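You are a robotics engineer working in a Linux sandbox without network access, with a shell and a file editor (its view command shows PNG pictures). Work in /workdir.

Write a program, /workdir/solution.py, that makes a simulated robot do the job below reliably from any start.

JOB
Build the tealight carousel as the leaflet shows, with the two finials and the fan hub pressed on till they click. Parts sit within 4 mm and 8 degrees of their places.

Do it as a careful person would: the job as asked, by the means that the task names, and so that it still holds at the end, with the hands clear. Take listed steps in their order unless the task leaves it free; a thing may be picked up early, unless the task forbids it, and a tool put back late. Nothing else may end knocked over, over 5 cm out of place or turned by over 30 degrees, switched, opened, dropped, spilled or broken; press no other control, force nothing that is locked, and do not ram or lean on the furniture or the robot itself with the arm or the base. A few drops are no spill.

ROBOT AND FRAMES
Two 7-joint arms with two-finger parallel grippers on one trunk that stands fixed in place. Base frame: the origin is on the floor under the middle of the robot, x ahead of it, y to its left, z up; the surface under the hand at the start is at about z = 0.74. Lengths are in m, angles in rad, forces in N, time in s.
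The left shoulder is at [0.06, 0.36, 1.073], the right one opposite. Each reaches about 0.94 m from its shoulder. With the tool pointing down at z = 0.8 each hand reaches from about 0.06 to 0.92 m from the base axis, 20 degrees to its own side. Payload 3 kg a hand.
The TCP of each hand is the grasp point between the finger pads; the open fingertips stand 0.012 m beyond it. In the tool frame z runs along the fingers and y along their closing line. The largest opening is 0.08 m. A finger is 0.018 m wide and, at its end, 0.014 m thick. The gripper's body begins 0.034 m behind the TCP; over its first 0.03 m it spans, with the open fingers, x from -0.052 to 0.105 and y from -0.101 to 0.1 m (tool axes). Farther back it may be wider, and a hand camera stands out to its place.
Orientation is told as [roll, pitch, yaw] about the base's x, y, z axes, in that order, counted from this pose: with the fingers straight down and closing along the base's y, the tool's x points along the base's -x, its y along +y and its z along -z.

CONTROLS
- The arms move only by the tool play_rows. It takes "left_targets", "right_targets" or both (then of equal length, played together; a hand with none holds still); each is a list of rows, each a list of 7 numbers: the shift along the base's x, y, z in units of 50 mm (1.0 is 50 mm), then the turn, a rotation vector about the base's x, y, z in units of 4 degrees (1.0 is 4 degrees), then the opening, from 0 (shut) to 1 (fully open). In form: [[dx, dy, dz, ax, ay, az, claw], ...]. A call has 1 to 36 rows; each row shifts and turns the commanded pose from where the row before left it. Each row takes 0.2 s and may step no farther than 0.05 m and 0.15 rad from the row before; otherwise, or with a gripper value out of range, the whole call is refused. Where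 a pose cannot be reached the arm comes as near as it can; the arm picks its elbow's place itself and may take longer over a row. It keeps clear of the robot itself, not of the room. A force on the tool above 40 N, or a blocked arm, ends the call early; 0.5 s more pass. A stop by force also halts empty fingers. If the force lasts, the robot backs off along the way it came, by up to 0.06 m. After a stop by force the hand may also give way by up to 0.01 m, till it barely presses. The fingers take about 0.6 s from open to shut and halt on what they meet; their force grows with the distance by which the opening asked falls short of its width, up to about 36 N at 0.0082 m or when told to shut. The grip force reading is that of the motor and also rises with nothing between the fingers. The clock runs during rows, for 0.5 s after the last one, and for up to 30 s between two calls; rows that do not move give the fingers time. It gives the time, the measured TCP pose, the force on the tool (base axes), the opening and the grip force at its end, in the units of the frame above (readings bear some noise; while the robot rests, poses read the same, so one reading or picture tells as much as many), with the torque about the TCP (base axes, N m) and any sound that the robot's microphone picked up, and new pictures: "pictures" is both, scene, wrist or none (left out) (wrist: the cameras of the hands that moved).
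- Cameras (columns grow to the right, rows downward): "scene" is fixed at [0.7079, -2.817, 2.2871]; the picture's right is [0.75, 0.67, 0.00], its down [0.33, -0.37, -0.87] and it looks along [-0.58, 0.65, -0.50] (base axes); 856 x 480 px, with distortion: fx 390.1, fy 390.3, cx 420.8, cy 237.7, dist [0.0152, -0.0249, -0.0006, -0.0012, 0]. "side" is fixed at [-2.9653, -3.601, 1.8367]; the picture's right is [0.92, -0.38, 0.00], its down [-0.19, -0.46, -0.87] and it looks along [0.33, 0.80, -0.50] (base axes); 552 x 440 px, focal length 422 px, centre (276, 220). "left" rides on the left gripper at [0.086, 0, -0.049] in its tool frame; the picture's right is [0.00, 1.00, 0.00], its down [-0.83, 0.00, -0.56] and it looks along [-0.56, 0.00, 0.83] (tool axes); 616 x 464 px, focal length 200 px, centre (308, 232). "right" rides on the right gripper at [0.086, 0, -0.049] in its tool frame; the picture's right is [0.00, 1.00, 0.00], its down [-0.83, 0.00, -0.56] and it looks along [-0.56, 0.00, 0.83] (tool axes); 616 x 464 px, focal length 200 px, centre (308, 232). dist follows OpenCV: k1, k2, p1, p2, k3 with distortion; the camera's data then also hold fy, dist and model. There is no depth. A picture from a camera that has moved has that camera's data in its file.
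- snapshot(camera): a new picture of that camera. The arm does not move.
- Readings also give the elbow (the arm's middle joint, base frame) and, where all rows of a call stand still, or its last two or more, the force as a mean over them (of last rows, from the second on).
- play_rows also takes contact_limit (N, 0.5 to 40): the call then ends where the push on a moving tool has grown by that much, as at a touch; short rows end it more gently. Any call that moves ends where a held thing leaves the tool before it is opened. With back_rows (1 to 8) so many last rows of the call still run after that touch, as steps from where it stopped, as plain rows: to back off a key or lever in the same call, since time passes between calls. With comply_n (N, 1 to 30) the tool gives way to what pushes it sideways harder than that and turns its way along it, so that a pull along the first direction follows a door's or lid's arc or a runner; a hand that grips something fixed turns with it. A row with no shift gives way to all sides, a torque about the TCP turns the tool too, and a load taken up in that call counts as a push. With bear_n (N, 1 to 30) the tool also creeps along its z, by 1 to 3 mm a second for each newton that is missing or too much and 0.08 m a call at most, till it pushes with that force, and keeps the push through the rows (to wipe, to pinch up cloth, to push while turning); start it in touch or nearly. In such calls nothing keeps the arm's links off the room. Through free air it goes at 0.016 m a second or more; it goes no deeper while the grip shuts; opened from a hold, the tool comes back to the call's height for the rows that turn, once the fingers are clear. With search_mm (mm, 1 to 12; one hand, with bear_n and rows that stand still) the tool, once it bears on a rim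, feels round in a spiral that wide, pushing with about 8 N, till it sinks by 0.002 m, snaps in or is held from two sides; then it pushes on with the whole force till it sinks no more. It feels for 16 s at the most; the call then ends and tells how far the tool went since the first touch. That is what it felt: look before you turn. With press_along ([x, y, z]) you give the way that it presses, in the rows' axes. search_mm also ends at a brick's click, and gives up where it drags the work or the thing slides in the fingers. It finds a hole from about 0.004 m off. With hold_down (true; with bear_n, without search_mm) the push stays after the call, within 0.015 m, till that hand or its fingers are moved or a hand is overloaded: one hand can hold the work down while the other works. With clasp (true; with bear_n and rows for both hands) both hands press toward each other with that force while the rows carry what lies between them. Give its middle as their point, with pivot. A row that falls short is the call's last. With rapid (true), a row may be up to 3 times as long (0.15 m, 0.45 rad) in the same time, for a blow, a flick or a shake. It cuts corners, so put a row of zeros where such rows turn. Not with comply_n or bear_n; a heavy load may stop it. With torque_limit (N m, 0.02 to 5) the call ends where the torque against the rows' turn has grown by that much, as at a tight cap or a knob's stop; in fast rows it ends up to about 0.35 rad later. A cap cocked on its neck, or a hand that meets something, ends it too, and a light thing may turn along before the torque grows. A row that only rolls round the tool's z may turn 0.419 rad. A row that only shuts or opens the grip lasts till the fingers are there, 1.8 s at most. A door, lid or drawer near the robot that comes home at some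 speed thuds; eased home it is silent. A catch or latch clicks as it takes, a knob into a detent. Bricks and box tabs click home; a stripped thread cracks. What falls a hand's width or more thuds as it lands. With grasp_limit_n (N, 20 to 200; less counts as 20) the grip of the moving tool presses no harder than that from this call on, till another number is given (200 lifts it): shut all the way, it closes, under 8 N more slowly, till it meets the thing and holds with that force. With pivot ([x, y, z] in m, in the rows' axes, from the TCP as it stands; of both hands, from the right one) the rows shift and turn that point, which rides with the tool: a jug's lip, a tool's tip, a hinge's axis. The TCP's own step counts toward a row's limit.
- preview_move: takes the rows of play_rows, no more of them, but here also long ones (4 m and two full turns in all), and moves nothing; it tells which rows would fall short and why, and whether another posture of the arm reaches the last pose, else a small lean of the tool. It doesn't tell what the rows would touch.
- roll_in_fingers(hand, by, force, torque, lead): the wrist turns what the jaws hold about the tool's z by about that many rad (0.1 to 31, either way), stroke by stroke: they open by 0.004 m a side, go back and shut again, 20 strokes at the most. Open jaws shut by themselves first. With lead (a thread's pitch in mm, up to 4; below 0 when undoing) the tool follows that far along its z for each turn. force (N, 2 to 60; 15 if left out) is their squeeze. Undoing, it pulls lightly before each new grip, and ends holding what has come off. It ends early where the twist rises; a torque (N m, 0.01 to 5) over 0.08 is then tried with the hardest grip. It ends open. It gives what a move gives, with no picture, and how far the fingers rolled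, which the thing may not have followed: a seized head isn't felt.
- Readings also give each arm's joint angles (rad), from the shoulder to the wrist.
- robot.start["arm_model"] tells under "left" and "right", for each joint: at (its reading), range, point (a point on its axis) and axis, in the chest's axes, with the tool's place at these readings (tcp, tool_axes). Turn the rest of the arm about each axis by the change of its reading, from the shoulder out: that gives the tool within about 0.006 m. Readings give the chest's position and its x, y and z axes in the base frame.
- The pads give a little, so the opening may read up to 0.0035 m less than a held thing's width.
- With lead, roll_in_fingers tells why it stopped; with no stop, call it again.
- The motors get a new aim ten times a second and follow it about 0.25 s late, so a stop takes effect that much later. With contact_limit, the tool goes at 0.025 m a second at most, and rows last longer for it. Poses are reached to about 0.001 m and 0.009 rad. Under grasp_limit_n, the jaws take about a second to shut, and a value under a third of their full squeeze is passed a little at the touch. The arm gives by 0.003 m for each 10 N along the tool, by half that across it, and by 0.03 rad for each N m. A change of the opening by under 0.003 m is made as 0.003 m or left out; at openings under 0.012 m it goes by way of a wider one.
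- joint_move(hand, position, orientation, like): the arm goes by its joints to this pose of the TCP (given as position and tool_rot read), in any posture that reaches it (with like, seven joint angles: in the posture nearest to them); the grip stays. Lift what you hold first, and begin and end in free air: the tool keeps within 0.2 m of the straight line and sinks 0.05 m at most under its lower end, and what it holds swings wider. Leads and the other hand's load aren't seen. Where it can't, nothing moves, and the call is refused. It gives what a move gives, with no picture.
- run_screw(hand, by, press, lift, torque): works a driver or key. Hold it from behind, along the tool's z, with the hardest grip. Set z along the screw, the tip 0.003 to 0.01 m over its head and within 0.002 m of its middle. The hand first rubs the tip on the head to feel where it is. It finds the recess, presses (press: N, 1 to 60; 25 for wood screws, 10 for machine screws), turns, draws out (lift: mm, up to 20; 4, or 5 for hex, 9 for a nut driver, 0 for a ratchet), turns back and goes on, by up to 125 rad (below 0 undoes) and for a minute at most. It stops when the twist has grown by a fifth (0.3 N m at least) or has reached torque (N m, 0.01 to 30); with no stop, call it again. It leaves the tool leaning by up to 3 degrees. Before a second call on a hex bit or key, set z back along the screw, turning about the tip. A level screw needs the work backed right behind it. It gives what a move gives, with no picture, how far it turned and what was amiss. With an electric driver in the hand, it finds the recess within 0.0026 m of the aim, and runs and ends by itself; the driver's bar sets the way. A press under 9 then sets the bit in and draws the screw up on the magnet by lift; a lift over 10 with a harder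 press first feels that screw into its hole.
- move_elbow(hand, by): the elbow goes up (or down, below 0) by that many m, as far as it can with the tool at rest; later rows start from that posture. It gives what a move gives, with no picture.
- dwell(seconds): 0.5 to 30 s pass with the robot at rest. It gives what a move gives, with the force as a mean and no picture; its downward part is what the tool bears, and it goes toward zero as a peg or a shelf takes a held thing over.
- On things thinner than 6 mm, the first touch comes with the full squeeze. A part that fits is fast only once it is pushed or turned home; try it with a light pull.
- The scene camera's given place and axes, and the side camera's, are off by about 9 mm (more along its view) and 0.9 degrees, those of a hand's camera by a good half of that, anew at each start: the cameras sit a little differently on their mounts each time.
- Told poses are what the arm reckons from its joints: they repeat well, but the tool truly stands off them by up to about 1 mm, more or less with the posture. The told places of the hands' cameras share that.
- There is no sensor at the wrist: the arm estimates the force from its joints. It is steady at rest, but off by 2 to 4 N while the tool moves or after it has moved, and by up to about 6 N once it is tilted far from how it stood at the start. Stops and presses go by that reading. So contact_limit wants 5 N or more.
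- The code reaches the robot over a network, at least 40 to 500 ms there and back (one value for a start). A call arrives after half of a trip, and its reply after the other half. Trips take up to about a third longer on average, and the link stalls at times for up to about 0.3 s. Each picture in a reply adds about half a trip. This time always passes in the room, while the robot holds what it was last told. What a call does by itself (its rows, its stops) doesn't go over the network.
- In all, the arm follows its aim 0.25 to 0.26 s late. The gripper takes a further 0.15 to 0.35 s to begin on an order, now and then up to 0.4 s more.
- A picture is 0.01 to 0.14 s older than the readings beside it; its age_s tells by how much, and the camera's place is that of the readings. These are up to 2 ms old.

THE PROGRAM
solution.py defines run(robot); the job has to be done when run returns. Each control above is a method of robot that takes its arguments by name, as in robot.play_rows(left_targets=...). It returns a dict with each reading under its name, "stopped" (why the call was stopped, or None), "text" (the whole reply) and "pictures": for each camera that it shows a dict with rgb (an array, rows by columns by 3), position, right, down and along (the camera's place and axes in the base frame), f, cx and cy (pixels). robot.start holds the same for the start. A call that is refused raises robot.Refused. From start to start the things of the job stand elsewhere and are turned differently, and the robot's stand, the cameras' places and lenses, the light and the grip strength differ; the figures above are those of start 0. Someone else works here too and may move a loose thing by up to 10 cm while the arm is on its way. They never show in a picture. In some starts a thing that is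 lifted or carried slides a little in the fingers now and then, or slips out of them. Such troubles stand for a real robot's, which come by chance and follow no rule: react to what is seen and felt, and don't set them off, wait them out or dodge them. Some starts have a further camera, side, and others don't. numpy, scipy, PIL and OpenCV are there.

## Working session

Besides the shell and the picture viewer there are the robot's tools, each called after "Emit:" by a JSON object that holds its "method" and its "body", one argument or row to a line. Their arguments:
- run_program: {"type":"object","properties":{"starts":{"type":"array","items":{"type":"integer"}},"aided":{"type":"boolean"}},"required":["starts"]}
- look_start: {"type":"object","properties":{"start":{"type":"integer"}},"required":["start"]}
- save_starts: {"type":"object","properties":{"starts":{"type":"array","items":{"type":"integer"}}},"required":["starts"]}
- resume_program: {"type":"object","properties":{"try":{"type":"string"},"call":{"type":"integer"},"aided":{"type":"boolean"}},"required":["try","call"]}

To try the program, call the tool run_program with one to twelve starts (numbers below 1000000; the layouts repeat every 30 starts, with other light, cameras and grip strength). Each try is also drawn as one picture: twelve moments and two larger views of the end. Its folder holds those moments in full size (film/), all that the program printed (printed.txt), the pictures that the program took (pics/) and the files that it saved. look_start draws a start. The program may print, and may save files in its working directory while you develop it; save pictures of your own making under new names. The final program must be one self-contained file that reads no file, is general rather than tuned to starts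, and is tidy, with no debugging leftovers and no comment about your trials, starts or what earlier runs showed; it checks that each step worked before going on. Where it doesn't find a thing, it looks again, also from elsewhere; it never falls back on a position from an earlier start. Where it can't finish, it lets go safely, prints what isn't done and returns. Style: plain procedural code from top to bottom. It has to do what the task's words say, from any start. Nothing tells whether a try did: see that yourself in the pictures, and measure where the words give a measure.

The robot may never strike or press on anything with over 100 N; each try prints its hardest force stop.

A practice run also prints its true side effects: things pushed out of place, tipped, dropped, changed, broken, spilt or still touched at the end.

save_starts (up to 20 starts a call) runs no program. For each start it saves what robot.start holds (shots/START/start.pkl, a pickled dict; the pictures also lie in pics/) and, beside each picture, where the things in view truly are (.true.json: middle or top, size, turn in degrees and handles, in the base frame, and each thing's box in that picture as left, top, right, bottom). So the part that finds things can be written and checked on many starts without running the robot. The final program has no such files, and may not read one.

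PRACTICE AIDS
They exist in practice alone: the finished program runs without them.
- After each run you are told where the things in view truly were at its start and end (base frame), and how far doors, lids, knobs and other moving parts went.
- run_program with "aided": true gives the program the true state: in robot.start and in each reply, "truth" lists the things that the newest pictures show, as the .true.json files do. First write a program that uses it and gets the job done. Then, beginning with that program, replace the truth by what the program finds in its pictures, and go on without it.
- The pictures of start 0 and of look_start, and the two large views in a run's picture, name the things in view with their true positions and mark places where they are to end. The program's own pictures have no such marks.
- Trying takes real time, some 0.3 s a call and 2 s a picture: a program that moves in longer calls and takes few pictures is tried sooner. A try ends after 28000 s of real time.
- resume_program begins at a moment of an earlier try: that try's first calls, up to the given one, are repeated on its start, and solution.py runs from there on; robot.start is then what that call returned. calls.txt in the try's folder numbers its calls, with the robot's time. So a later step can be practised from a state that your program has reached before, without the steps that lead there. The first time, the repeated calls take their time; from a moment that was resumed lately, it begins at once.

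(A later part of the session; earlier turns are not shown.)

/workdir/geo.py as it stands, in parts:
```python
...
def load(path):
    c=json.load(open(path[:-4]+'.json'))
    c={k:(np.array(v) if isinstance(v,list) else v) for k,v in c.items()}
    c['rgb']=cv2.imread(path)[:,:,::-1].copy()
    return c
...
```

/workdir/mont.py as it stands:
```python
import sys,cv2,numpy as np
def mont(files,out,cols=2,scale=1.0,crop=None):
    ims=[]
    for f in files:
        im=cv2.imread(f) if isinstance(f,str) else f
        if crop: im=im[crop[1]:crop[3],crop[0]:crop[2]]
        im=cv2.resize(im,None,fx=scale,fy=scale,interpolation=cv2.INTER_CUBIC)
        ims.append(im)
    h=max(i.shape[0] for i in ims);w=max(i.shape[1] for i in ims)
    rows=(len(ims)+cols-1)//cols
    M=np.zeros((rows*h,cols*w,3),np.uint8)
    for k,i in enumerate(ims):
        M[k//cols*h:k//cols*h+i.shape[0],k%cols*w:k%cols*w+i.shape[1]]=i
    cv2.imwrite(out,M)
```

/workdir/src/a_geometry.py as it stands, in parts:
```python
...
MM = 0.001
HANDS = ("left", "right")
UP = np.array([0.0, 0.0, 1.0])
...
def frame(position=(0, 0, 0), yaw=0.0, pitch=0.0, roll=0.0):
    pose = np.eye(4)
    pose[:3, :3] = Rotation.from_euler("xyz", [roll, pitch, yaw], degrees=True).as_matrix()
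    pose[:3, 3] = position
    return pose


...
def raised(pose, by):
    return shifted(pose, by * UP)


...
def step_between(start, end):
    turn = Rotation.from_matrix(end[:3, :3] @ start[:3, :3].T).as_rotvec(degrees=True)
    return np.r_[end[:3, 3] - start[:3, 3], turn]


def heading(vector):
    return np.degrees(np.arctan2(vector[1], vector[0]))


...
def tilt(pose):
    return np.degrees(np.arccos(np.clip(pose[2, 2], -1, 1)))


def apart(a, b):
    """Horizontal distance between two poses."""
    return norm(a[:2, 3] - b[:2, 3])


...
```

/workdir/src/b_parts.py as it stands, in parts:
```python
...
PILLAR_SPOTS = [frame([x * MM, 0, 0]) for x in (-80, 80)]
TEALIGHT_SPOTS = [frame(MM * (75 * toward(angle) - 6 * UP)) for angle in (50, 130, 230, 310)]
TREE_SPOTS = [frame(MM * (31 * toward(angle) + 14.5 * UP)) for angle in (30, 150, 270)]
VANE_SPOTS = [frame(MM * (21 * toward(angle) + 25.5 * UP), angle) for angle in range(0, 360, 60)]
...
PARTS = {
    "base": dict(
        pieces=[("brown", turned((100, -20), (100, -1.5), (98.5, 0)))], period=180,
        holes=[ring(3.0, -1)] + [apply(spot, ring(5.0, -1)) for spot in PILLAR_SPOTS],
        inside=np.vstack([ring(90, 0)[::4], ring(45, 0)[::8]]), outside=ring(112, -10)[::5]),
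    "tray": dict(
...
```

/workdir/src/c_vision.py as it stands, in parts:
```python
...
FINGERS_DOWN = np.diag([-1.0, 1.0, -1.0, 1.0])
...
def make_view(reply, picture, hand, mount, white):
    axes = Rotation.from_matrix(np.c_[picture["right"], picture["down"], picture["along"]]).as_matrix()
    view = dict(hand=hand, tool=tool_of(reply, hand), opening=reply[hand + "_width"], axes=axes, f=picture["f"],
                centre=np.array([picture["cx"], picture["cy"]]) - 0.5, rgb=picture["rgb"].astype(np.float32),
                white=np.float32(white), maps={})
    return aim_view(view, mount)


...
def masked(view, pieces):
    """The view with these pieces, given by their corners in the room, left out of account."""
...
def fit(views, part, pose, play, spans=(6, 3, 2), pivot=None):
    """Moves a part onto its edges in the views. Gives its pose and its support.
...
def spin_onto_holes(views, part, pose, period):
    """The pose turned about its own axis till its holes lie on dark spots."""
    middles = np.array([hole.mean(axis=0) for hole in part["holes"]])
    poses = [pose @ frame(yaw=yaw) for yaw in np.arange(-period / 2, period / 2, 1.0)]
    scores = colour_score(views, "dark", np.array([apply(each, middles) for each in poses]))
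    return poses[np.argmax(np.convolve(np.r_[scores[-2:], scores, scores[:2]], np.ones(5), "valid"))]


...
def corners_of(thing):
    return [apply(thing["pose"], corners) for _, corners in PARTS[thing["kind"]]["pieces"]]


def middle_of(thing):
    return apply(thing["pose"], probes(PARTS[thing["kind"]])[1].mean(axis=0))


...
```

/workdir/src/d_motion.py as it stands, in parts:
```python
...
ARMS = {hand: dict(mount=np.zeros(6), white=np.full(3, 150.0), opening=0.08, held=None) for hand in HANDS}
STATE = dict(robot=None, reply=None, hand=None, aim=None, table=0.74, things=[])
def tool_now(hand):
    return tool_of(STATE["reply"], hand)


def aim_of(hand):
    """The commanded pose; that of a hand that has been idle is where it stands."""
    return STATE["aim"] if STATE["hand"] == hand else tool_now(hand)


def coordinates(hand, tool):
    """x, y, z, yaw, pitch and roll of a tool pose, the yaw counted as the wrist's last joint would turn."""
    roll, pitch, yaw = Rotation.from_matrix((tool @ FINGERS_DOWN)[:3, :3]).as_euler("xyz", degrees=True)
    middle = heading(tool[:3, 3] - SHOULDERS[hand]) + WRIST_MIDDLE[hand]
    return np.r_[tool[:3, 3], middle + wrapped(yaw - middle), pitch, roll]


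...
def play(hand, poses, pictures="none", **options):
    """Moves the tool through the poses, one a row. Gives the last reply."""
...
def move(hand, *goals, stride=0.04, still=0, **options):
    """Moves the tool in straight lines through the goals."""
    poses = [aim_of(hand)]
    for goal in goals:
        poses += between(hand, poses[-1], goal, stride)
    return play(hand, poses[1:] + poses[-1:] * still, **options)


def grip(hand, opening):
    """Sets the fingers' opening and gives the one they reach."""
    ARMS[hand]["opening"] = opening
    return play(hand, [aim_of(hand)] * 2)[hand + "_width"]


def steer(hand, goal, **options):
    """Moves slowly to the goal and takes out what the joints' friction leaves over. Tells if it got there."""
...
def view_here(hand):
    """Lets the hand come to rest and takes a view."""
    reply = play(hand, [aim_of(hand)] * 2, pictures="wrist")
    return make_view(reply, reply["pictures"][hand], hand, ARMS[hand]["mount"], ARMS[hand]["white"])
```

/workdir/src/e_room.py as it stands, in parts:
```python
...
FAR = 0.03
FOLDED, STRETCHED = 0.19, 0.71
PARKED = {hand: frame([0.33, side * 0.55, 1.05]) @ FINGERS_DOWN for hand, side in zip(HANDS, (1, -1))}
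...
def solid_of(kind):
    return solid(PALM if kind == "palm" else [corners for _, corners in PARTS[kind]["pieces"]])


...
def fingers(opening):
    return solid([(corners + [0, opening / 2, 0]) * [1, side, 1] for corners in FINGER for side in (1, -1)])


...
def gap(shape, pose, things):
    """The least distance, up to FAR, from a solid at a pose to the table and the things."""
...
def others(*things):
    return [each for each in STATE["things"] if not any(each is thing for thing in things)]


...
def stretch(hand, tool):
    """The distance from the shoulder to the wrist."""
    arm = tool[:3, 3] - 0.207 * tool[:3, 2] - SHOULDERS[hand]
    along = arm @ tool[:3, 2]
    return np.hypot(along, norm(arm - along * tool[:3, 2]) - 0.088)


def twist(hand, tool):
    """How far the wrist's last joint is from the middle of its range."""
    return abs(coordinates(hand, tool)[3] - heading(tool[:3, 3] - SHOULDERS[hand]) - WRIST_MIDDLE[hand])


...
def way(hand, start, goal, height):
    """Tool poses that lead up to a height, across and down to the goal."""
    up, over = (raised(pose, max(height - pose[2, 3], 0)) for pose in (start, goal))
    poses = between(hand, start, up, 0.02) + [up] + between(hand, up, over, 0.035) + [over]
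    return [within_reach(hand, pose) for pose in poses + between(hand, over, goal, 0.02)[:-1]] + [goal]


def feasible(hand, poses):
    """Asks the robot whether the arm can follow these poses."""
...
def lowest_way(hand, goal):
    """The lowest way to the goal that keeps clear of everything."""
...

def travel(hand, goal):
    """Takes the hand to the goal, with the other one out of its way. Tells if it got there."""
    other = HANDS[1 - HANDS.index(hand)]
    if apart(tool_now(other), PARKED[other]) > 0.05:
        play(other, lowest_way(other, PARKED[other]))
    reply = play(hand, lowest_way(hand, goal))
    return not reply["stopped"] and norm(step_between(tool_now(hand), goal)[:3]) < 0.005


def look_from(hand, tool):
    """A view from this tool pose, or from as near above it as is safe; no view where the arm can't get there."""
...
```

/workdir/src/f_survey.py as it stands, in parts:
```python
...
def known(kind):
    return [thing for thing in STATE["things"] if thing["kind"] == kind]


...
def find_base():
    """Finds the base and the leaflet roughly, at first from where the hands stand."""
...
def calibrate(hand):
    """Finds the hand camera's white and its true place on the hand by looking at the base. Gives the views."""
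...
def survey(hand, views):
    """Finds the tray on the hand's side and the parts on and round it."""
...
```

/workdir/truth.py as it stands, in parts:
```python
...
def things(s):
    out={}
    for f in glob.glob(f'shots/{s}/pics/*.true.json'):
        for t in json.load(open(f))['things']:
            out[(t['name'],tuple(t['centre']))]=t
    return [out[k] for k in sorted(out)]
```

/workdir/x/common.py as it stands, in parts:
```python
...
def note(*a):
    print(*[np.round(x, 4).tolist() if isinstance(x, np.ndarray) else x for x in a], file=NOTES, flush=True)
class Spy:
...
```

```bash
cd /workdir; cat dev.py ds.py truth.py vw.py; ls runs; ls runs/010_start5 runs/010_start5/pics; nproc
```

```text
import glob,sys,time,pickle
exec(''.join(open(f).read() for f in sorted(glob.glob('/workdir/src/[a-y]_*.py'))))
from ds import loadrun
from mont import mont
np.set_printoptions(precision=2,suppress=True,linewidth=170)
def draw(view,items,scale=3,pad=25,span=2,gain=None):
    "items: [(part,pose)] ; crop around them, rot180"
    P=np.vstack([o[2] for part,pose in items for o in outlines(view,part,pose)])
    x0,y0=np.clip(P.min(0)-pad,0,[600,450]).astype(int);x1,y1=np.clip(P.max(0)+pad,[x0+8,y0+8],[616,464]).astype(int)
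    im=np.clip(view['rgb'][y0:y1,x0:x1,::-1]*(gain or 170/view['white'].mean()),0,255).astype('u1')
    if scale>20: scale=scale/max(im.shape[:2])
    im=cv2.resize(im,None,fx=scale,fy=scale,interpolation=cv2.INTER_CUBIC)
    for part,pose in items:
        for o in outlines(view,part,pose):
            for u in o[2]:
                q=((u-[x0,y0]+.5)*scale-.5); cv2.circle(im,(int(q[0]*8),int(q[1]*8)),6,(0,255,255) if sample(view['free'],u[None])[0]>.99 else (255,0,255),-1,cv2.LINE_AA,3)
    return im[::-1,::-1].copy()
def whiteof(views,base):
    pts=apply(base,np.array([0.12*toward(a)-0.02*UP for a in range(0,360,5)]))
    c=np.vstack([sample(v['rgb'],project(v,pts))[sample(v['free'],project(v,pts))>.99] for v in views])
    c=c[np.ptp(np.log(c+5),axis=1)<0.25]
    return np.median(c[c.sum(1)>=np.median(c.sum(1))],0)
def dataset(s):
    L=loadrun(f'runs/007_start{s}'); cal=pickle.load(open(f'runs/007_start{s}/cal.pkl','rb'))
    return {h:[make_view(r,r['pictures'][h],h,cal[h][0],cal[h][1]) for hh,r in L if hh==h] for h in HANDS},cal['right'][2]
def rect(view,o,u,v,ur,vr,res=1.0,grid=50):
    a=np.arange(ur[0],ur[1],res)*MM;b=np.arange(vr[1],vr[0],-res)*MM
    A,B=np.meshgrid(a,b)
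    px=project(view,np.array(o)+A[...,None]*np.array(u)+B[...,None]*np.array(v))
    im=np.clip(sample(view['rgb'],px)[...,::-1]*170/view['white'][::-1],0,255).astype('u1').copy()
    for k in range(int(np.ceil(ur[0]/grid))*grid,ur[1],grid):
        x=int(round((k-ur[0])/res))
        for m in range(int(np.ceil(vr[0]/grid))*grid,vr[1],grid):
            cv2.drawMarker(im,(x,int(round((vr[1]-m)/res))),(255,255,0),cv2.MARKER_CROSS,5,1)
        cv2.putText(im,str(k),(x-8,im.shape[0]-3),0,0.35,(0,255,255),1)
    for m in range(int(np.ceil(vr[0]/grid))*grid,vr[1],grid):
        cv2.putText(im,str(m),(0,int(round((vr[1]-m)/res))+3),0,0.35,(0,255,255),1)
    return im
import glob,pickle,cv2,numpy as np,os
def loadrun(d):
    log=pickle.load(open(d+'/log.pkl','rb'))
    files={h:sorted(glob.glob(f'{d}/pics/*_{h}.png'))[1:] for h in ('left','right')}
    out=[]
    for r in log:
        for h,c in r['pictures'].items():
            c['file']=files[h].pop(0); c['rgb']=cv2.imread(c['file'])[:,:,::-1].copy(); out.append((h,r))
    return out
import json,glob,pickle
def things(s):
    out={}
    for f in glob.glob(f'shots/{s}/pics/*.true.json'):
        for t in json.load(open(f))['things']:
            out[(t['name'],tuple(t['centre']))]=t
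    return [out[k] for k in sorted(out)]
#!/usr/bin/env python3
# vw.py out cols scale crop(x0,y0,x1,y1|-) files...   (rotated 180 deg)
import sys,cv2,numpy as np
from mont import mont
out,cols,sc,crop=sys.argv[1:5]
ims=[]
for f in sys.argv[5:]:
    im=cv2.imread(f)
    if crop!='-':
        x0,y0,x1,y1=map(int,crop.split(',')); im=im[y0:y1,x0:x1]
    im=cv2.resize(im[::-1,::-1],None,fx=float(sc),fy=float(sc),interpolation=cv2.INTER_CUBIC)
    cv2.putText(im,f.split('/')[-1][:-4],(4,14),0,0.5,(0,255,255),1)
    ims.append(im)
mont(ims,out,int(cols))
003_start0
004_start0
005_start0
006_start0
007_start1
007_start10
007_start11
007_start16
007_start22
007_start5
008_start0
009_start10
010_start0
010_start1
010_start10
010_start5
runs/010_start5:
calls.txt
film
film.png
log.pkl
notes.txt
pics
printed.txt
solution.py
things.pkl

runs/010_start5/pics:
000_left.json
000_left.png
000_right.json
000_right.png
000_scene.json
000_scene.png
000_side.json
000_side.png
001_left.json
001_left.png
002_right.json
002_right.png
007_right.json
007_right.png
010_right.json
010_right.png
014_right.json
014_right.png
018_right.json
018_right.png
022_right.json
022_right.png
026_right.json
026_right.png
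030_right.json
030_right.png
033_right.json
033_right.png
037_right.json
037_right.png
043_left.json
043_left.png
047_left.json
047_left.png
051_left.json
051_left.png
055_left.json
055_left.png
059_left.json
059_left.png
062_left.json
062_left.png
066_left.json
066_left.png
070_left.json
070_left.png
074_left.json
074_left.png
078_left.json
078_left.png
081_left.json
081_left.png
2
```

View /workdir/start0/pics/000_right.png

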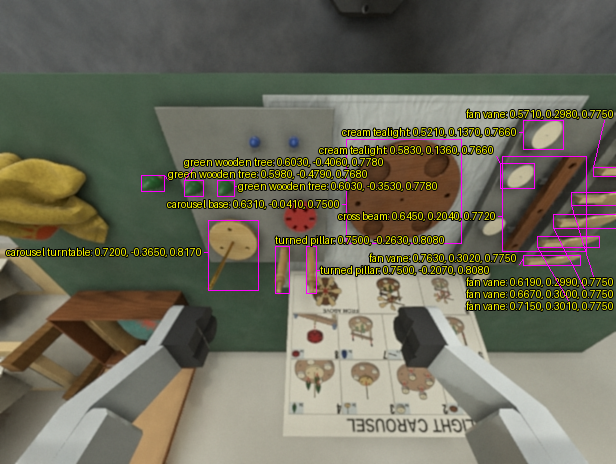

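```bash
cd /workdir; cat > t8.py <<'E'
from dev import *
from truth import things as T
for s in (5,10):
    th,arms=pickle.load(open(f'runs/010_start{s}/things.pkl','rb'))
    print(s,[ (t['name'][:14],t['centre']) for t in T(s) if 'tealight' in t['name']])
    for t in th:
        if t['kind'] in('tealight','rack','tray','leaflet','base','beam'): print(t['kind'],t['pose'][:3,3]*1000,round(tilt(t['pose'])),round(heading(t['pose'][:3,0])),t.get('good'),t.get('score'))
E
python3 t8.py; python3 vw.py v/a.png 3 0.9 - $(ls runs/010_start5/pics/*_left.png | tail -6);  python3 vw.py v/b.png 3 0.9 - $(ls runs/010_start10/pics/*_left.png | tail -6)
```

```text
5 [('cream tealight', [0.32, 0.326, 0.759]), ('cream tealight', [0.453, 0.322, 0.766])]
base [526.61 150.23 759.38] 0 95 None None
leaflet [674.42 159.94 739.38] 0 0 None None
tray [ 498.42 -109.1   758.  ] 0 -1 0.6720824915419548 None
beam [487.64 382.57 765.92] 0 0 0.8688596115499975 0.7015746571118453
tealight [542.76 301.59 757.72] 2 5 0.9372753319129989 0.7868074336380371
tealight [452.78 321.3  758.39] 1 -14 0.8955130687030424 0.8010275621437213
tealight [724.25 355.5  758.46] 98 -131 0.3568263810993445 0.4261621045510175
rack [487.34 424.93 757.38] 0 0 0.6653529790592931 None
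10 [('cream tealight', [0.269, 0.342, 0.759]), ('cream tealight', [0.402, 0.274, 0.766])]
base [428.8  108.88 760.02] 0 99 None None
leaflet [618.63  62.68 740.02] 0 1 None None
tray [ 438.12 -155.09  757.6 ] 0 0 0.653320777564334 None
beam [436.9  334.11 766.62] 0 1 0.8571268391131349 0.7354893984102625
tealight [402.36 273.3  759.07] 1 9 0.8710984719037073 0.8321553103484715
tealight [471.98 273.55 758.76] 1 12 0.8684099965090976 0.8056625467910769
tealight [573.79 285.57 758.45] 2 -10 0.8688525446462181 0.8188273494378074
rack [436.68 376.3  758.02] 0 0 0.74239698609107 None
```

View /workdir/v/a.png

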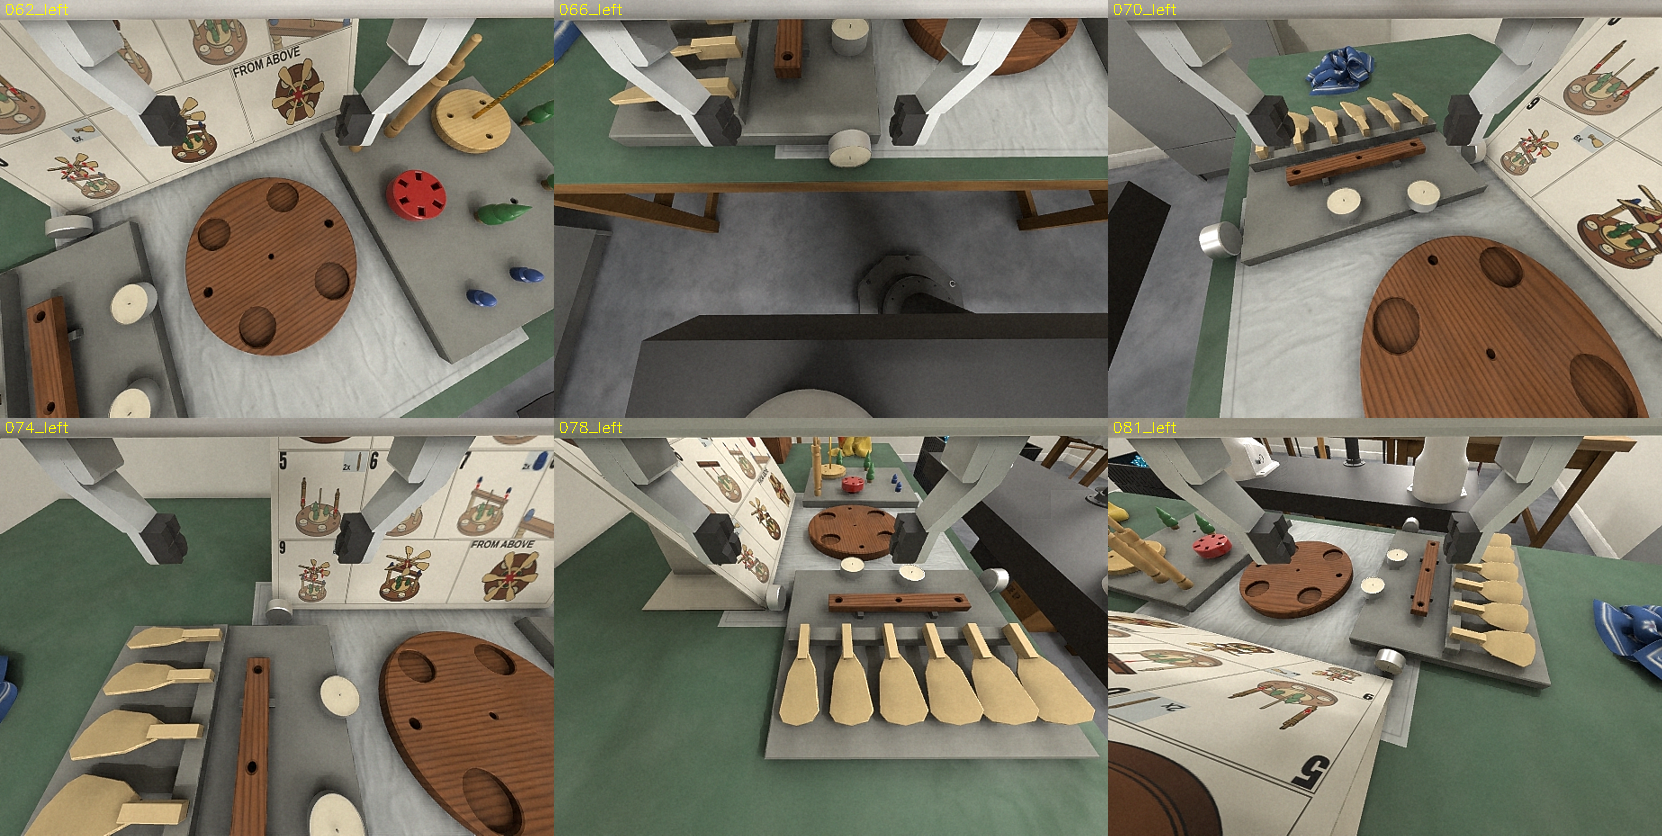

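View /workdir/v/b.png

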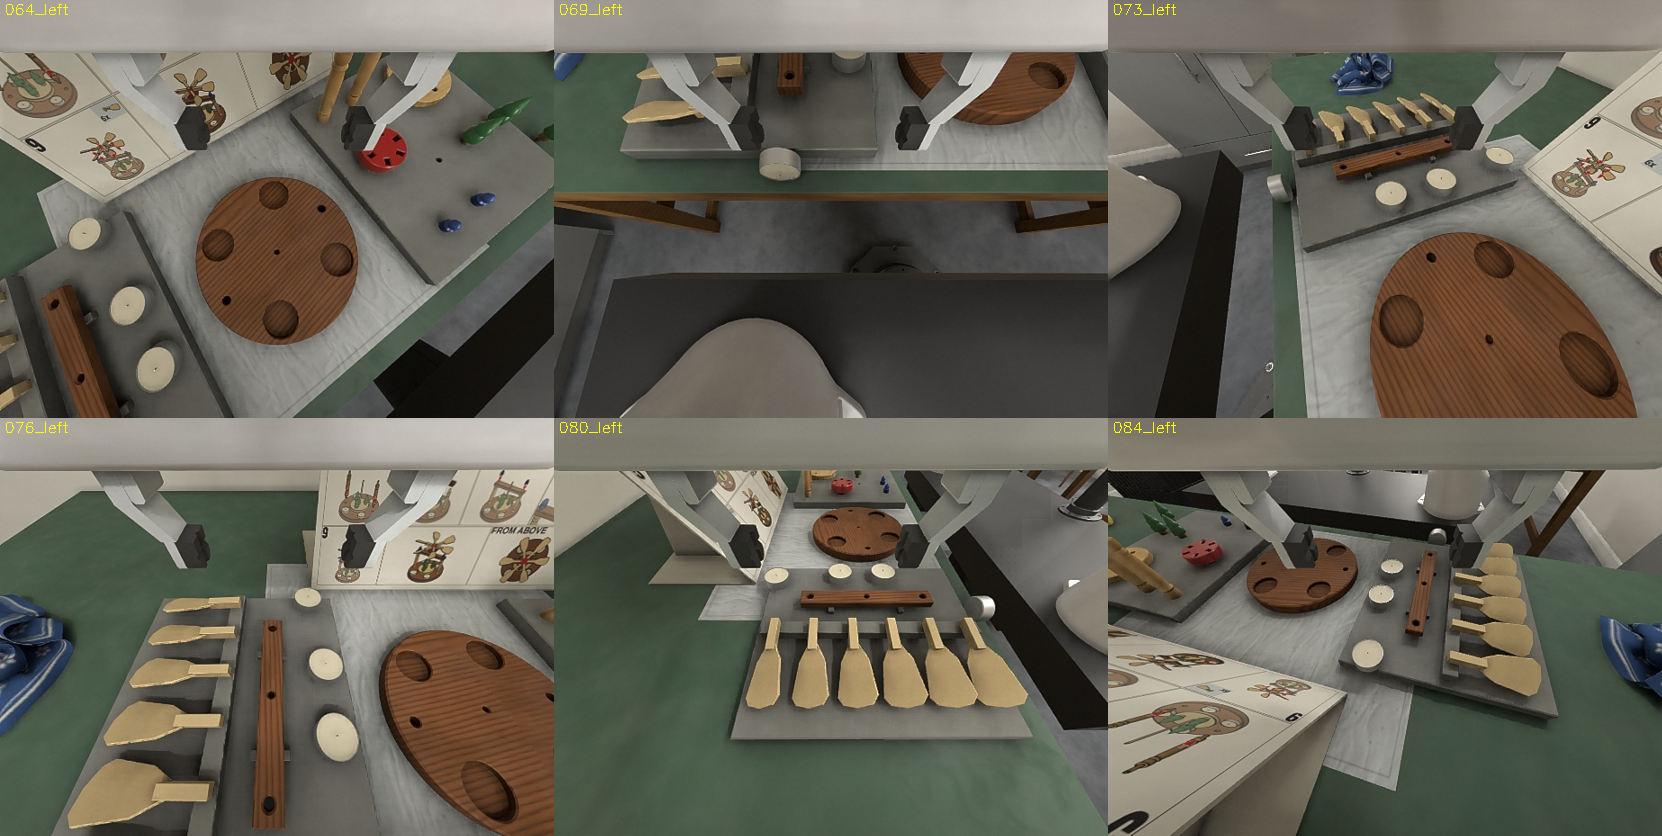

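```bash
cd /workdir; cat > src/g_grasp.py <<'E'
# ---------------------------------------------------------------- choosing a grasp

# Where the pads take each part, how wide it is there, and how far it goes into its place (mm).
GRIPS = {"tealight": ((0, 0, 11), 38, 6), "turntable": ((0, 0, 113), 5.4, 14), "tree": ((0, 0, 12.5), 23, 8),
         "pillar": ((0, 0, 86), 17.5, 14), "beam": ((0, 0, 7), 22, 36), "finial": ((0, 0, 5.5), 15, 7),
         "hub": ((0, 0, 18), 58, 12), "vane": ((14, 0, 5.5), 10, 10)}
LEANS = (0, 8, 15, 22, 30, 38, 46, 55, 65, 78, 90, 105)
UNREACHABLE = []


def opening_for(kind):
    return round((GRIPS[kind][1] + 12) * MM, 3)


def entry_of(kind):
    return GRIPS[kind][2] * MM


@lru_cache(maxsize=None)
def grasps(kind):
    """Tool poses in a part's frame with their costs, the cheapest first."""
    period = PARTS[kind]["period"] or 15
    return sorted((((lean / 40) ** 2 + depth / 20,
                    frame(MM * np.array(GRIPS[kind][0]), spin, lean) @ FINGERS_DOWN @ frame([0, 0, -depth * MM]))
                   for spin in range(0, period, 180 if period >= 180 else 15)
                   for lean in {side * each for each in LEANS for side in (1, -1)}
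                   for depth in (3.5, 6.5, 9.5)), key=lambda each: each[0])


def alike(kind, pose):
    """All poses in which a part looks as it does in this one."""
    return [pose @ frame(yaw=yaw) for yaw in range(0, 360, PARTS[kind]["period"] or 15)]


def strain(hand, tool):
    """How awkward a tool pose is for the arm."""
    lean, length = 180 - tilt(tool), stretch(hand, tool)
    if lean > 75 or not FOLDED < length < STRETCHED or twist(hand, tool) > 150:
        return np.inf
    if any(hand == arm and np.all(np.abs(step_between(pose, tool)) < [0.01] * 3 + [10] * 3) for arm, pose in UNREACHABLE):
        return np.inf
    return (twist(hand, tool) / 150) ** 2 + (lean / 60) ** 2 + 8 * max(0.25 - length, 0, length - 0.6)


def crowding(tool, opening, things):
    """How tight the open hand's way straight down to a pose is."""
    total = 0
    for lift in (0, 0.008, 0.025, 0.05, 0.09):
        for shape, least in ((fingers(opening), 1.4 * MM), (solid_of("palm"), 5 * MM)):
            room = gap(shape, raised(tool, lift), things)
            if room < least:
                return np.inf
            total += 0.4 * least * (1 / room - 1 / FAR)
    return total


def easiest(hand, kind, grasp, choices, things, bound):
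    """Among choices (cost, the part's pose, ...), the cheapest one for a grasp, with its whole cost."""
    best = None
    for cost, choice in sorted(((choice[0] + strain(hand, choice[1] @ grasp), choice) for choice in choices),
                               key=lambda each: each[0]):
        if cost >= bound:
            break
        cost += crowding(choice[1] @ grasp, opening_for(kind), things)
        if cost < bound:
            bound, best = cost, choice
    return (bound if best else np.inf), best


def choose(thing, targets):
    """The hand, the thing's pose and the grasp with which it best gets to one of the targets, and that target."""
    kind, best, bound = thing["kind"], None, np.inf
    sources = [(0, pose) for pose in alike(kind, thing["pose"])]
    for cost, grasp in grasps(kind):
        for hand in HANDS:
            spent = cost + (0.2 if hand != STATE["hand"] else 0)
            if spent >= bound:
                continue
            first, source = easiest(hand, kind, grasp, sources, STATE["things"], bound - spent)
            if source:
                second, target = easiest(hand, kind, grasp, targets, others(thing), bound - spent - first)
                if target:
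                    best, bound = (hand, source[1], grasp, target), spent + first + second
    note("choose", kind, bound, best and (best[0], coordinates(best[0], best[1] @ best[2]), coordinates(best[0], best[3][1] @ best[2])))  #DEV
    return best


def plan(thing, targets):
    """A choice of hand, grasp and target that the robot says it can reach."""
    for _ in range(12):
        choice = choose(thing, targets)
        if choice is None:
            break
        hand, source, grasp, target = choice
        park(HANDS[1 - HANDS.index(hand)])
        poses = [aim_of(hand)]
        for tool in (source @ grasp, target[1] @ grasp):
            poses += way(hand, poses[-1], tool, tool[2, 3] + 0.1)
            if not feasible(hand, poses):
                UNREACHABLE.append((hand, tool))
                break
        else:
            return choice
    return None


E
cat > src/h_job.py <<'E'
# ---------------------------------------------------------------- building

# The leaflet's steps after the base: each part, what it goes on, and where.
STEPS = {
    "tealight": ("base", TEALIGHT_SPOTS), "turntable": ("base", [frame()]), "tree": ("turntable", TREE_SPOTS),
    "pillar": ("base", PILLAR_SPOTS), "beam": ("base", [frame(96 * MM * UP)]),
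    "finial": ("pillar", [frame(108 * MM * UP)]), "hub": ("turntable", [frame(120 * MM * UP)]),
    "vane": ("hub", VANE_SPOTS),
}
CLICKING = ("finial", "hub")
DOWN = [0, 0, -1]


def free_places(kind):
    """Where a part of this kind is still wanted, as (cost, pose, host)."""
    host_kind, spots = STEPS[kind]
    return [(0, pose, host) for host in known(host_kind) for spot in spots
            if not any(thing["host"] is host and apart(thing["pose"], host["pose"] @ spot) < 0.01 for thing in known(kind))
            for pose in alike(kind, host["pose"] @ spot)]


def carry_along(thing, pose):
    """Notes a thing's new pose, and so that of all that sits on it."""
    for other in STATE["things"]:
        if other["host"] is thing:
            carry_along(other, pose @ inv(thing["pose"]) @ other["pose"])
    thing["pose"] = pose


def unhidden(views, thing):
    """The views with all that may stand in front of the thing masked out."""
    level, result = middle_of(thing)[2] + 0.002, []
    for view in views:
        held = ARMS[view["hand"]]["held"]
        if held:
            held["pose"] = view["tool"] @ held["hold"]
        result.append(masked(view, [corners for other in others(thing) if other["kind"] != "leaflet"
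                                    for corners in corners_of(other) if corners[:, 2].max() > level]))
    return result


def locate(thing, views):
    """Measures a thing anew near where it was. Tells if it is there."""
    part, pose, views = PARTS[thing["kind"]], thing["pose"], unhidden(views, thing)
    sway = 6 if tilt(pose) > 7 or thing["kind"] == "vane" else 0
    if not sway:
        pose = frame(pose[:3, 3], heading(pose[:3, 0]))
    if thing["kind"] in ("turntable", "hub"):
        pose = fit(views, dict(part, holes=[]), pose, [4, 4, 1, sway, sway, sway], spans=(8, 4))[0]
        pose = spin_onto_holes(views, part, pose, part["period"])
    pose, good = fit(views, part, pose, [4, 4, 1, sway, sway, 6], spans=(8, 4, 3, 2))
    note("locate", thing["kind"], len(views), round(good, 2), (step_between(thing["pose"], pose) / [MM, MM, MM, 1, 1, 1]).round(1), pose[:3, 3])  #DEV
    SHOTS.append((STATE["shots"], len(views), thing["kind"], pose, good))  #DEV
    if good > 0.4:
        carry_along(thing, pose)
    return good > 0.4


def holding(hand):
    held = ARMS[hand]["held"]
    return held is not None and abs(STATE["reply"][hand + "_width"] + 0.001 - held["width"]) < 0.003


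def inspect(hand, view):
    """Measures how the held part lies in the fingers. Tells if it could."""
    held, tool = ARMS[hand]["held"], view["tool"]
    pose, good = fit([view], PARTS[held["kind"]], tool @ held["hold"], [0.3, 1, 4, 1, 8, 1], (10, 5, 3, 2), pivot=tool)
    note("inspect", held["kind"], round(good, 2), (step_between(held["hold"], inv(tool) @ pose) / [MM, MM, MM, 1, 1, 1]).round(1))  #DEV
    SHOTS.append((STATE["shots"], 1, held["kind"], pose, good))  #DEV
    if good > 0.3:
        held.update(hold=inv(tool) @ pose, pose=pose)
    return good > 0.3 and holding(hand)


def pick(hand, thing, grasp):
    """Takes a part out of where it lies. Tells if it is in the hand."""
    kind, tool = thing["kind"], thing["pose"] @ grasp
    ARMS[hand]["opening"] = opening_for(kind)
    views = look_from(hand, tool @ frame([-0.07, 0.02, -0.06])) + look_from(hand, raised(tool, 0.04))
    if not views or not locate(thing, views):
        return False
    tool = thing["pose"] @ grasp
    if not travel(hand, raised(tool, 0.03)) or not steer(hand, tool, contact_limit=7):
        note("pick blocked")  #DEV
        move(hand, raised(aim_of(hand), 0.04), stride=0.01)
        return False
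    hold = inv(grasp)
    hold[[0, 2], 3] = (inv(tool_now(hand)) @ thing["pose"])[[0, 2], 3]
    thing.update(hold=hold, width=round(GRIPS[kind][1] * MM, 3), host=None)
    ARMS[hand]["held"] = thing
    grip(hand, 0)
    if holding(hand):
        move(hand, raised(aim_of(hand), min(entry_of(kind), 0.014) + 0.008), stride=0.004)
    return holding(hand)


def insert(hand, goal):
    """Lowers the held part into its place and presses it home. Tells if it got there."""
    kind = ARMS[hand]["held"]["kind"]
    move(hand, raised(goal, -0.002), stride=0.002, contact_limit=10)
    note("inserted", (tool_now(hand)[:3, 3] - goal[:3, 3]) / MM)  #DEV
    if tool_now(hand)[2, 3] - goal[2, 3] > 0.0012 or kind in CLICKING:
        reply = play(hand, [aim_of(hand)] * 10, bear_n=30 if kind in CLICKING else 12, search_mm=3, press_along=DOWN)
        note("searched", (tool_now(hand)[:3, 3] - goal[:3, 3]) / MM, reply["text"])  #DEV
    return tool_now(hand)[2, 3] - goal[2, 3] < 0.002 or kind in CLICKING


def let_go(hand):
    """Opens the fingers and takes them up and off the part."""
    held = ARMS[hand]["held"]
    held["pose"] = tool_now(hand) @ held["hold"]
    STATE["aim"] = tool_now(hand)
    grip(hand, opening_for(held["kind"]))
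    ARMS[hand]["held"] = None
    move(hand, raised(aim_of(hand), 0.03), stride=0.006)


def put(hand, target):
    """Fits the held part in its place. Tells if it sits there."""
    thing, (_, place, host) = ARMS[hand]["held"], target
    spot, entry = inv(host["pose"]) @ place, entry_of(thing["kind"])

    def goal(above):
        return raised(host["pose"] @ spot @ inv(thing["hold"]), above)

    views = look_from(hand, goal(entry) @ frame([-0.05, 0.035, -0.035])) + look_from(hand, goal(entry + 0.03))
    if not views or not inspect(hand, views[-1]) or not locate(host, views):
        return False
    if not travel(hand, goal(entry + 0.008)):
        return False
    views.append(view_here(hand))
    if not inspect(hand, views[-1]) or not locate(host, views):
        return False
    if not steer(hand, goal(entry + 0.003), contact_limit=7) or not insert(hand, goal(0)):
        return False
    let_go(hand)
    thing["host"] = host
    return locate(thing, [view_here(hand)])


def run(robot):
    robot = Spy(robot)  #DEV
    STATE.update(robot=robot, reply=robot.start)
    if not restore(robot):  #DEV
        find_base()
        for hand in ("right", "left"):
            survey(hand, calibrate(hand))
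    for kind in STEPS:
        while free_places(kind):
            checkpoint(kind)  #DEV
            loose = sorted((thing for thing in known(kind) if thing["host"] is None), key=lambda thing: tilt(thing["pose"]))
            choice = plan(loose[0], free_places(kind)) if loose else None
            if not choice:
                print("no plan", kind)
                if kind == "tealight":
                    break
                return
            hand, loose[0]["pose"], grasp, target = choice
            if not (pick(hand, loose[0], grasp) and put(hand, target)):
                print("failed", kind)
                return
    for hand in HANDS:
        park(hand)
E
python3 - <<'E'
import re
p='/workdir/src/e_room.py'; s=open(p).read()
s=s.replace('''def travel(hand, goal):
    """Takes the hand to the goal, with the other one out of its way. Tells if it got there."""
    other = HANDS[1 - HANDS.index(hand)]
    if apart(tool_now(other), PARKED[other]) > 0.05:
        play(other, lowest_way(other, PARKED[other]))
''','''def park(hand):
    if apart(tool_now(hand), PARKED[hand]) > 0.05:
        play(hand, lowest_way(hand, PARKED[hand]))


def travel(hand, goal):
    """Takes the hand to the goal, with the other one out of its way. Tells if it got there."""
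    park(HANDS[1 - HANDS.index(hand)])
''')
open(p,'w').write(s)
p='/workdir/src/f_survey.py'; s=open(p).read()
s=s.replace('[90])','[-90])')
open(p,'w').write(s)
p='/workdir/src/d_motion.py'; s=open(p).read()
s=s.replace('''    return make_view(reply''','''    STATE["shots"] = STATE.get("shots", 0) + 1  #DEV
    return make_view(reply''')
open(p,'w').write(s)
E
cat runs/010_start5/calls.txt | head -20; cat runs/010_start5/notes.txt | head -12; python3 -c "
import pickle
L=pickle.load(open('runs/010_start5/log.pkl','rb'))
print(L[3]['text'][:1500]); print(L[2]['text'][:600])"
```

```text
1 1.0 s play_rows
2 1.9 s play_rows
3 2.2 s preview_move
4 4.6 s play_rows
5 7.8 s play_rows
6 8.7 s play_rows
7 8.8 s preview_move
8 12.5 s play_rows
9 13.5 s play_rows
10 13.6 s preview_move
11 17.5 s play_rows
12 18.5 s play_rows
13 18.6 s preview_move
14 22.5 s play_rows
15 23.6 s play_rows
16 23.7 s preview_move
17 27.9 s play_rows
18 28.8 s play_rows
19 28.9 s preview_move
20 31.6 s play_rows
  #1 p l 2  t=1.0 [0.4242, 0.407, 1.0456] [0.0, 0.0, 0.0] F [-0.1, -0.1, 0.0] w 0.08 0.1  
  #2 p r 2  t=1.9 [0.4086, -0.04, 1.0497] [0.0, 0.0, 0.0] F [0.0, -0.1, 0.1] w 0.08 0.0  
base True [array([0.52319165, 0.15019073, 0.76      ]), array([0.67460679, 0.1547373 , 0.74      ])]
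  #4 p l 9  t=4.6 [0.3296, 0.5496, 1.0494] [0.0, 0.0, 0.0] F [-2.0, -0.7, 2.6] w 0.08 0.0  
  #5 p r 13  t=7.8 [0.5141, 0.1403, 0.9805] [0.0, 0.0, 47.9] F [-0.4, -0.6, 2.4] w 0.08 0.2  
  #6 p r 2  t=8.7 [0.514, 0.1402, 0.9807] [0.0, 0.0, 47.9] F [-0.4, -0.6, 2.3] w 0.08 0.0  
  #8 p r 16  t=12.5 [0.5448, 0.1359, 0.925] [0.0, 0.2, -32.0] F [-1.0, -0.7, 1.4] w 0.08 0.0  
  #9 p r 2  t=13.5 [0.5448, 0.1359, 0.9255] [0.1, 0.2, -32.0] F [-0.8, -0.7, 1.2] w 0.08 0.1  
  #11 p r 17  t=17.5 [0.5279, 0.1799, 0.9289] [19.7, 0.0, 47.4] F [0.1, -1.7, 1.6] w 0.08 0.1  
  #12 p r 2  t=18.5 [0.5278, 0.1799, 0.929] [19.7, 0.0, 47.4] F [0.1, -1.6, 1.7] w 0.08 0.0  
  #14 p r 17  t=22.5 [0.5068, 0.1696, 0.9265] [0.0, 0.2, 127.6] F [-2.0, 0.1, 1.3] w 0.08 0.0  
  #15 p r 2  t=23.6 [0.5069, 0.1696, 0.9263] [0.0, 0.2, 127.6] F [-1.9, 0.0, 1.4] w 0.08 0.0  
time: 4.6
left_position: [0.3296, 0.5496, 1.0494]
left_tool_rot: [0.0, 0.0, 0.0]
left_ft_force: [-2.0, -0.7, 2.6]
left_mean force: [-2.34, 0.19, 1.98]
left_ft_torque: [0.09, -0.45, 0.02]
left_width: 0.08
left_grip_force: 0.0
left_joint angles: [-0.34, -0.7, -0.262, 2.752, -0.19, 1.08, -0.452]
left_elbow: [-0.082, 0.3318, 1.3659]
right_position: [0.4086, -0.0399, 1.0497]
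right_tool_rot: [0.0, 0.0, 0.0]
right_ft_force: [-0.5, 0.0, 0.6]
right_mean force: [-0.43, -0.07, 0.66]
right_ft_torque: [0.1, -0.28, 0.01]
right_width: 0.08
right_grip_force: 0.0
right_joint angles: [0.639, -0.197, 0.101, 2.351, 0.024, 0.988, 0.724]
right_elbow: [0.0702, -0.342, 1.3988]
left joints allow a turn about the tool's z of: [4.014, -3.665]
chest position: [-0.0001, 0.0, 1.0731]
chest axes: [[1.0, 0.0001, 0.0], [-0.0001, 1.0, 0.0], [0.0, 0.0, 1.0]]
every row is in reach
```

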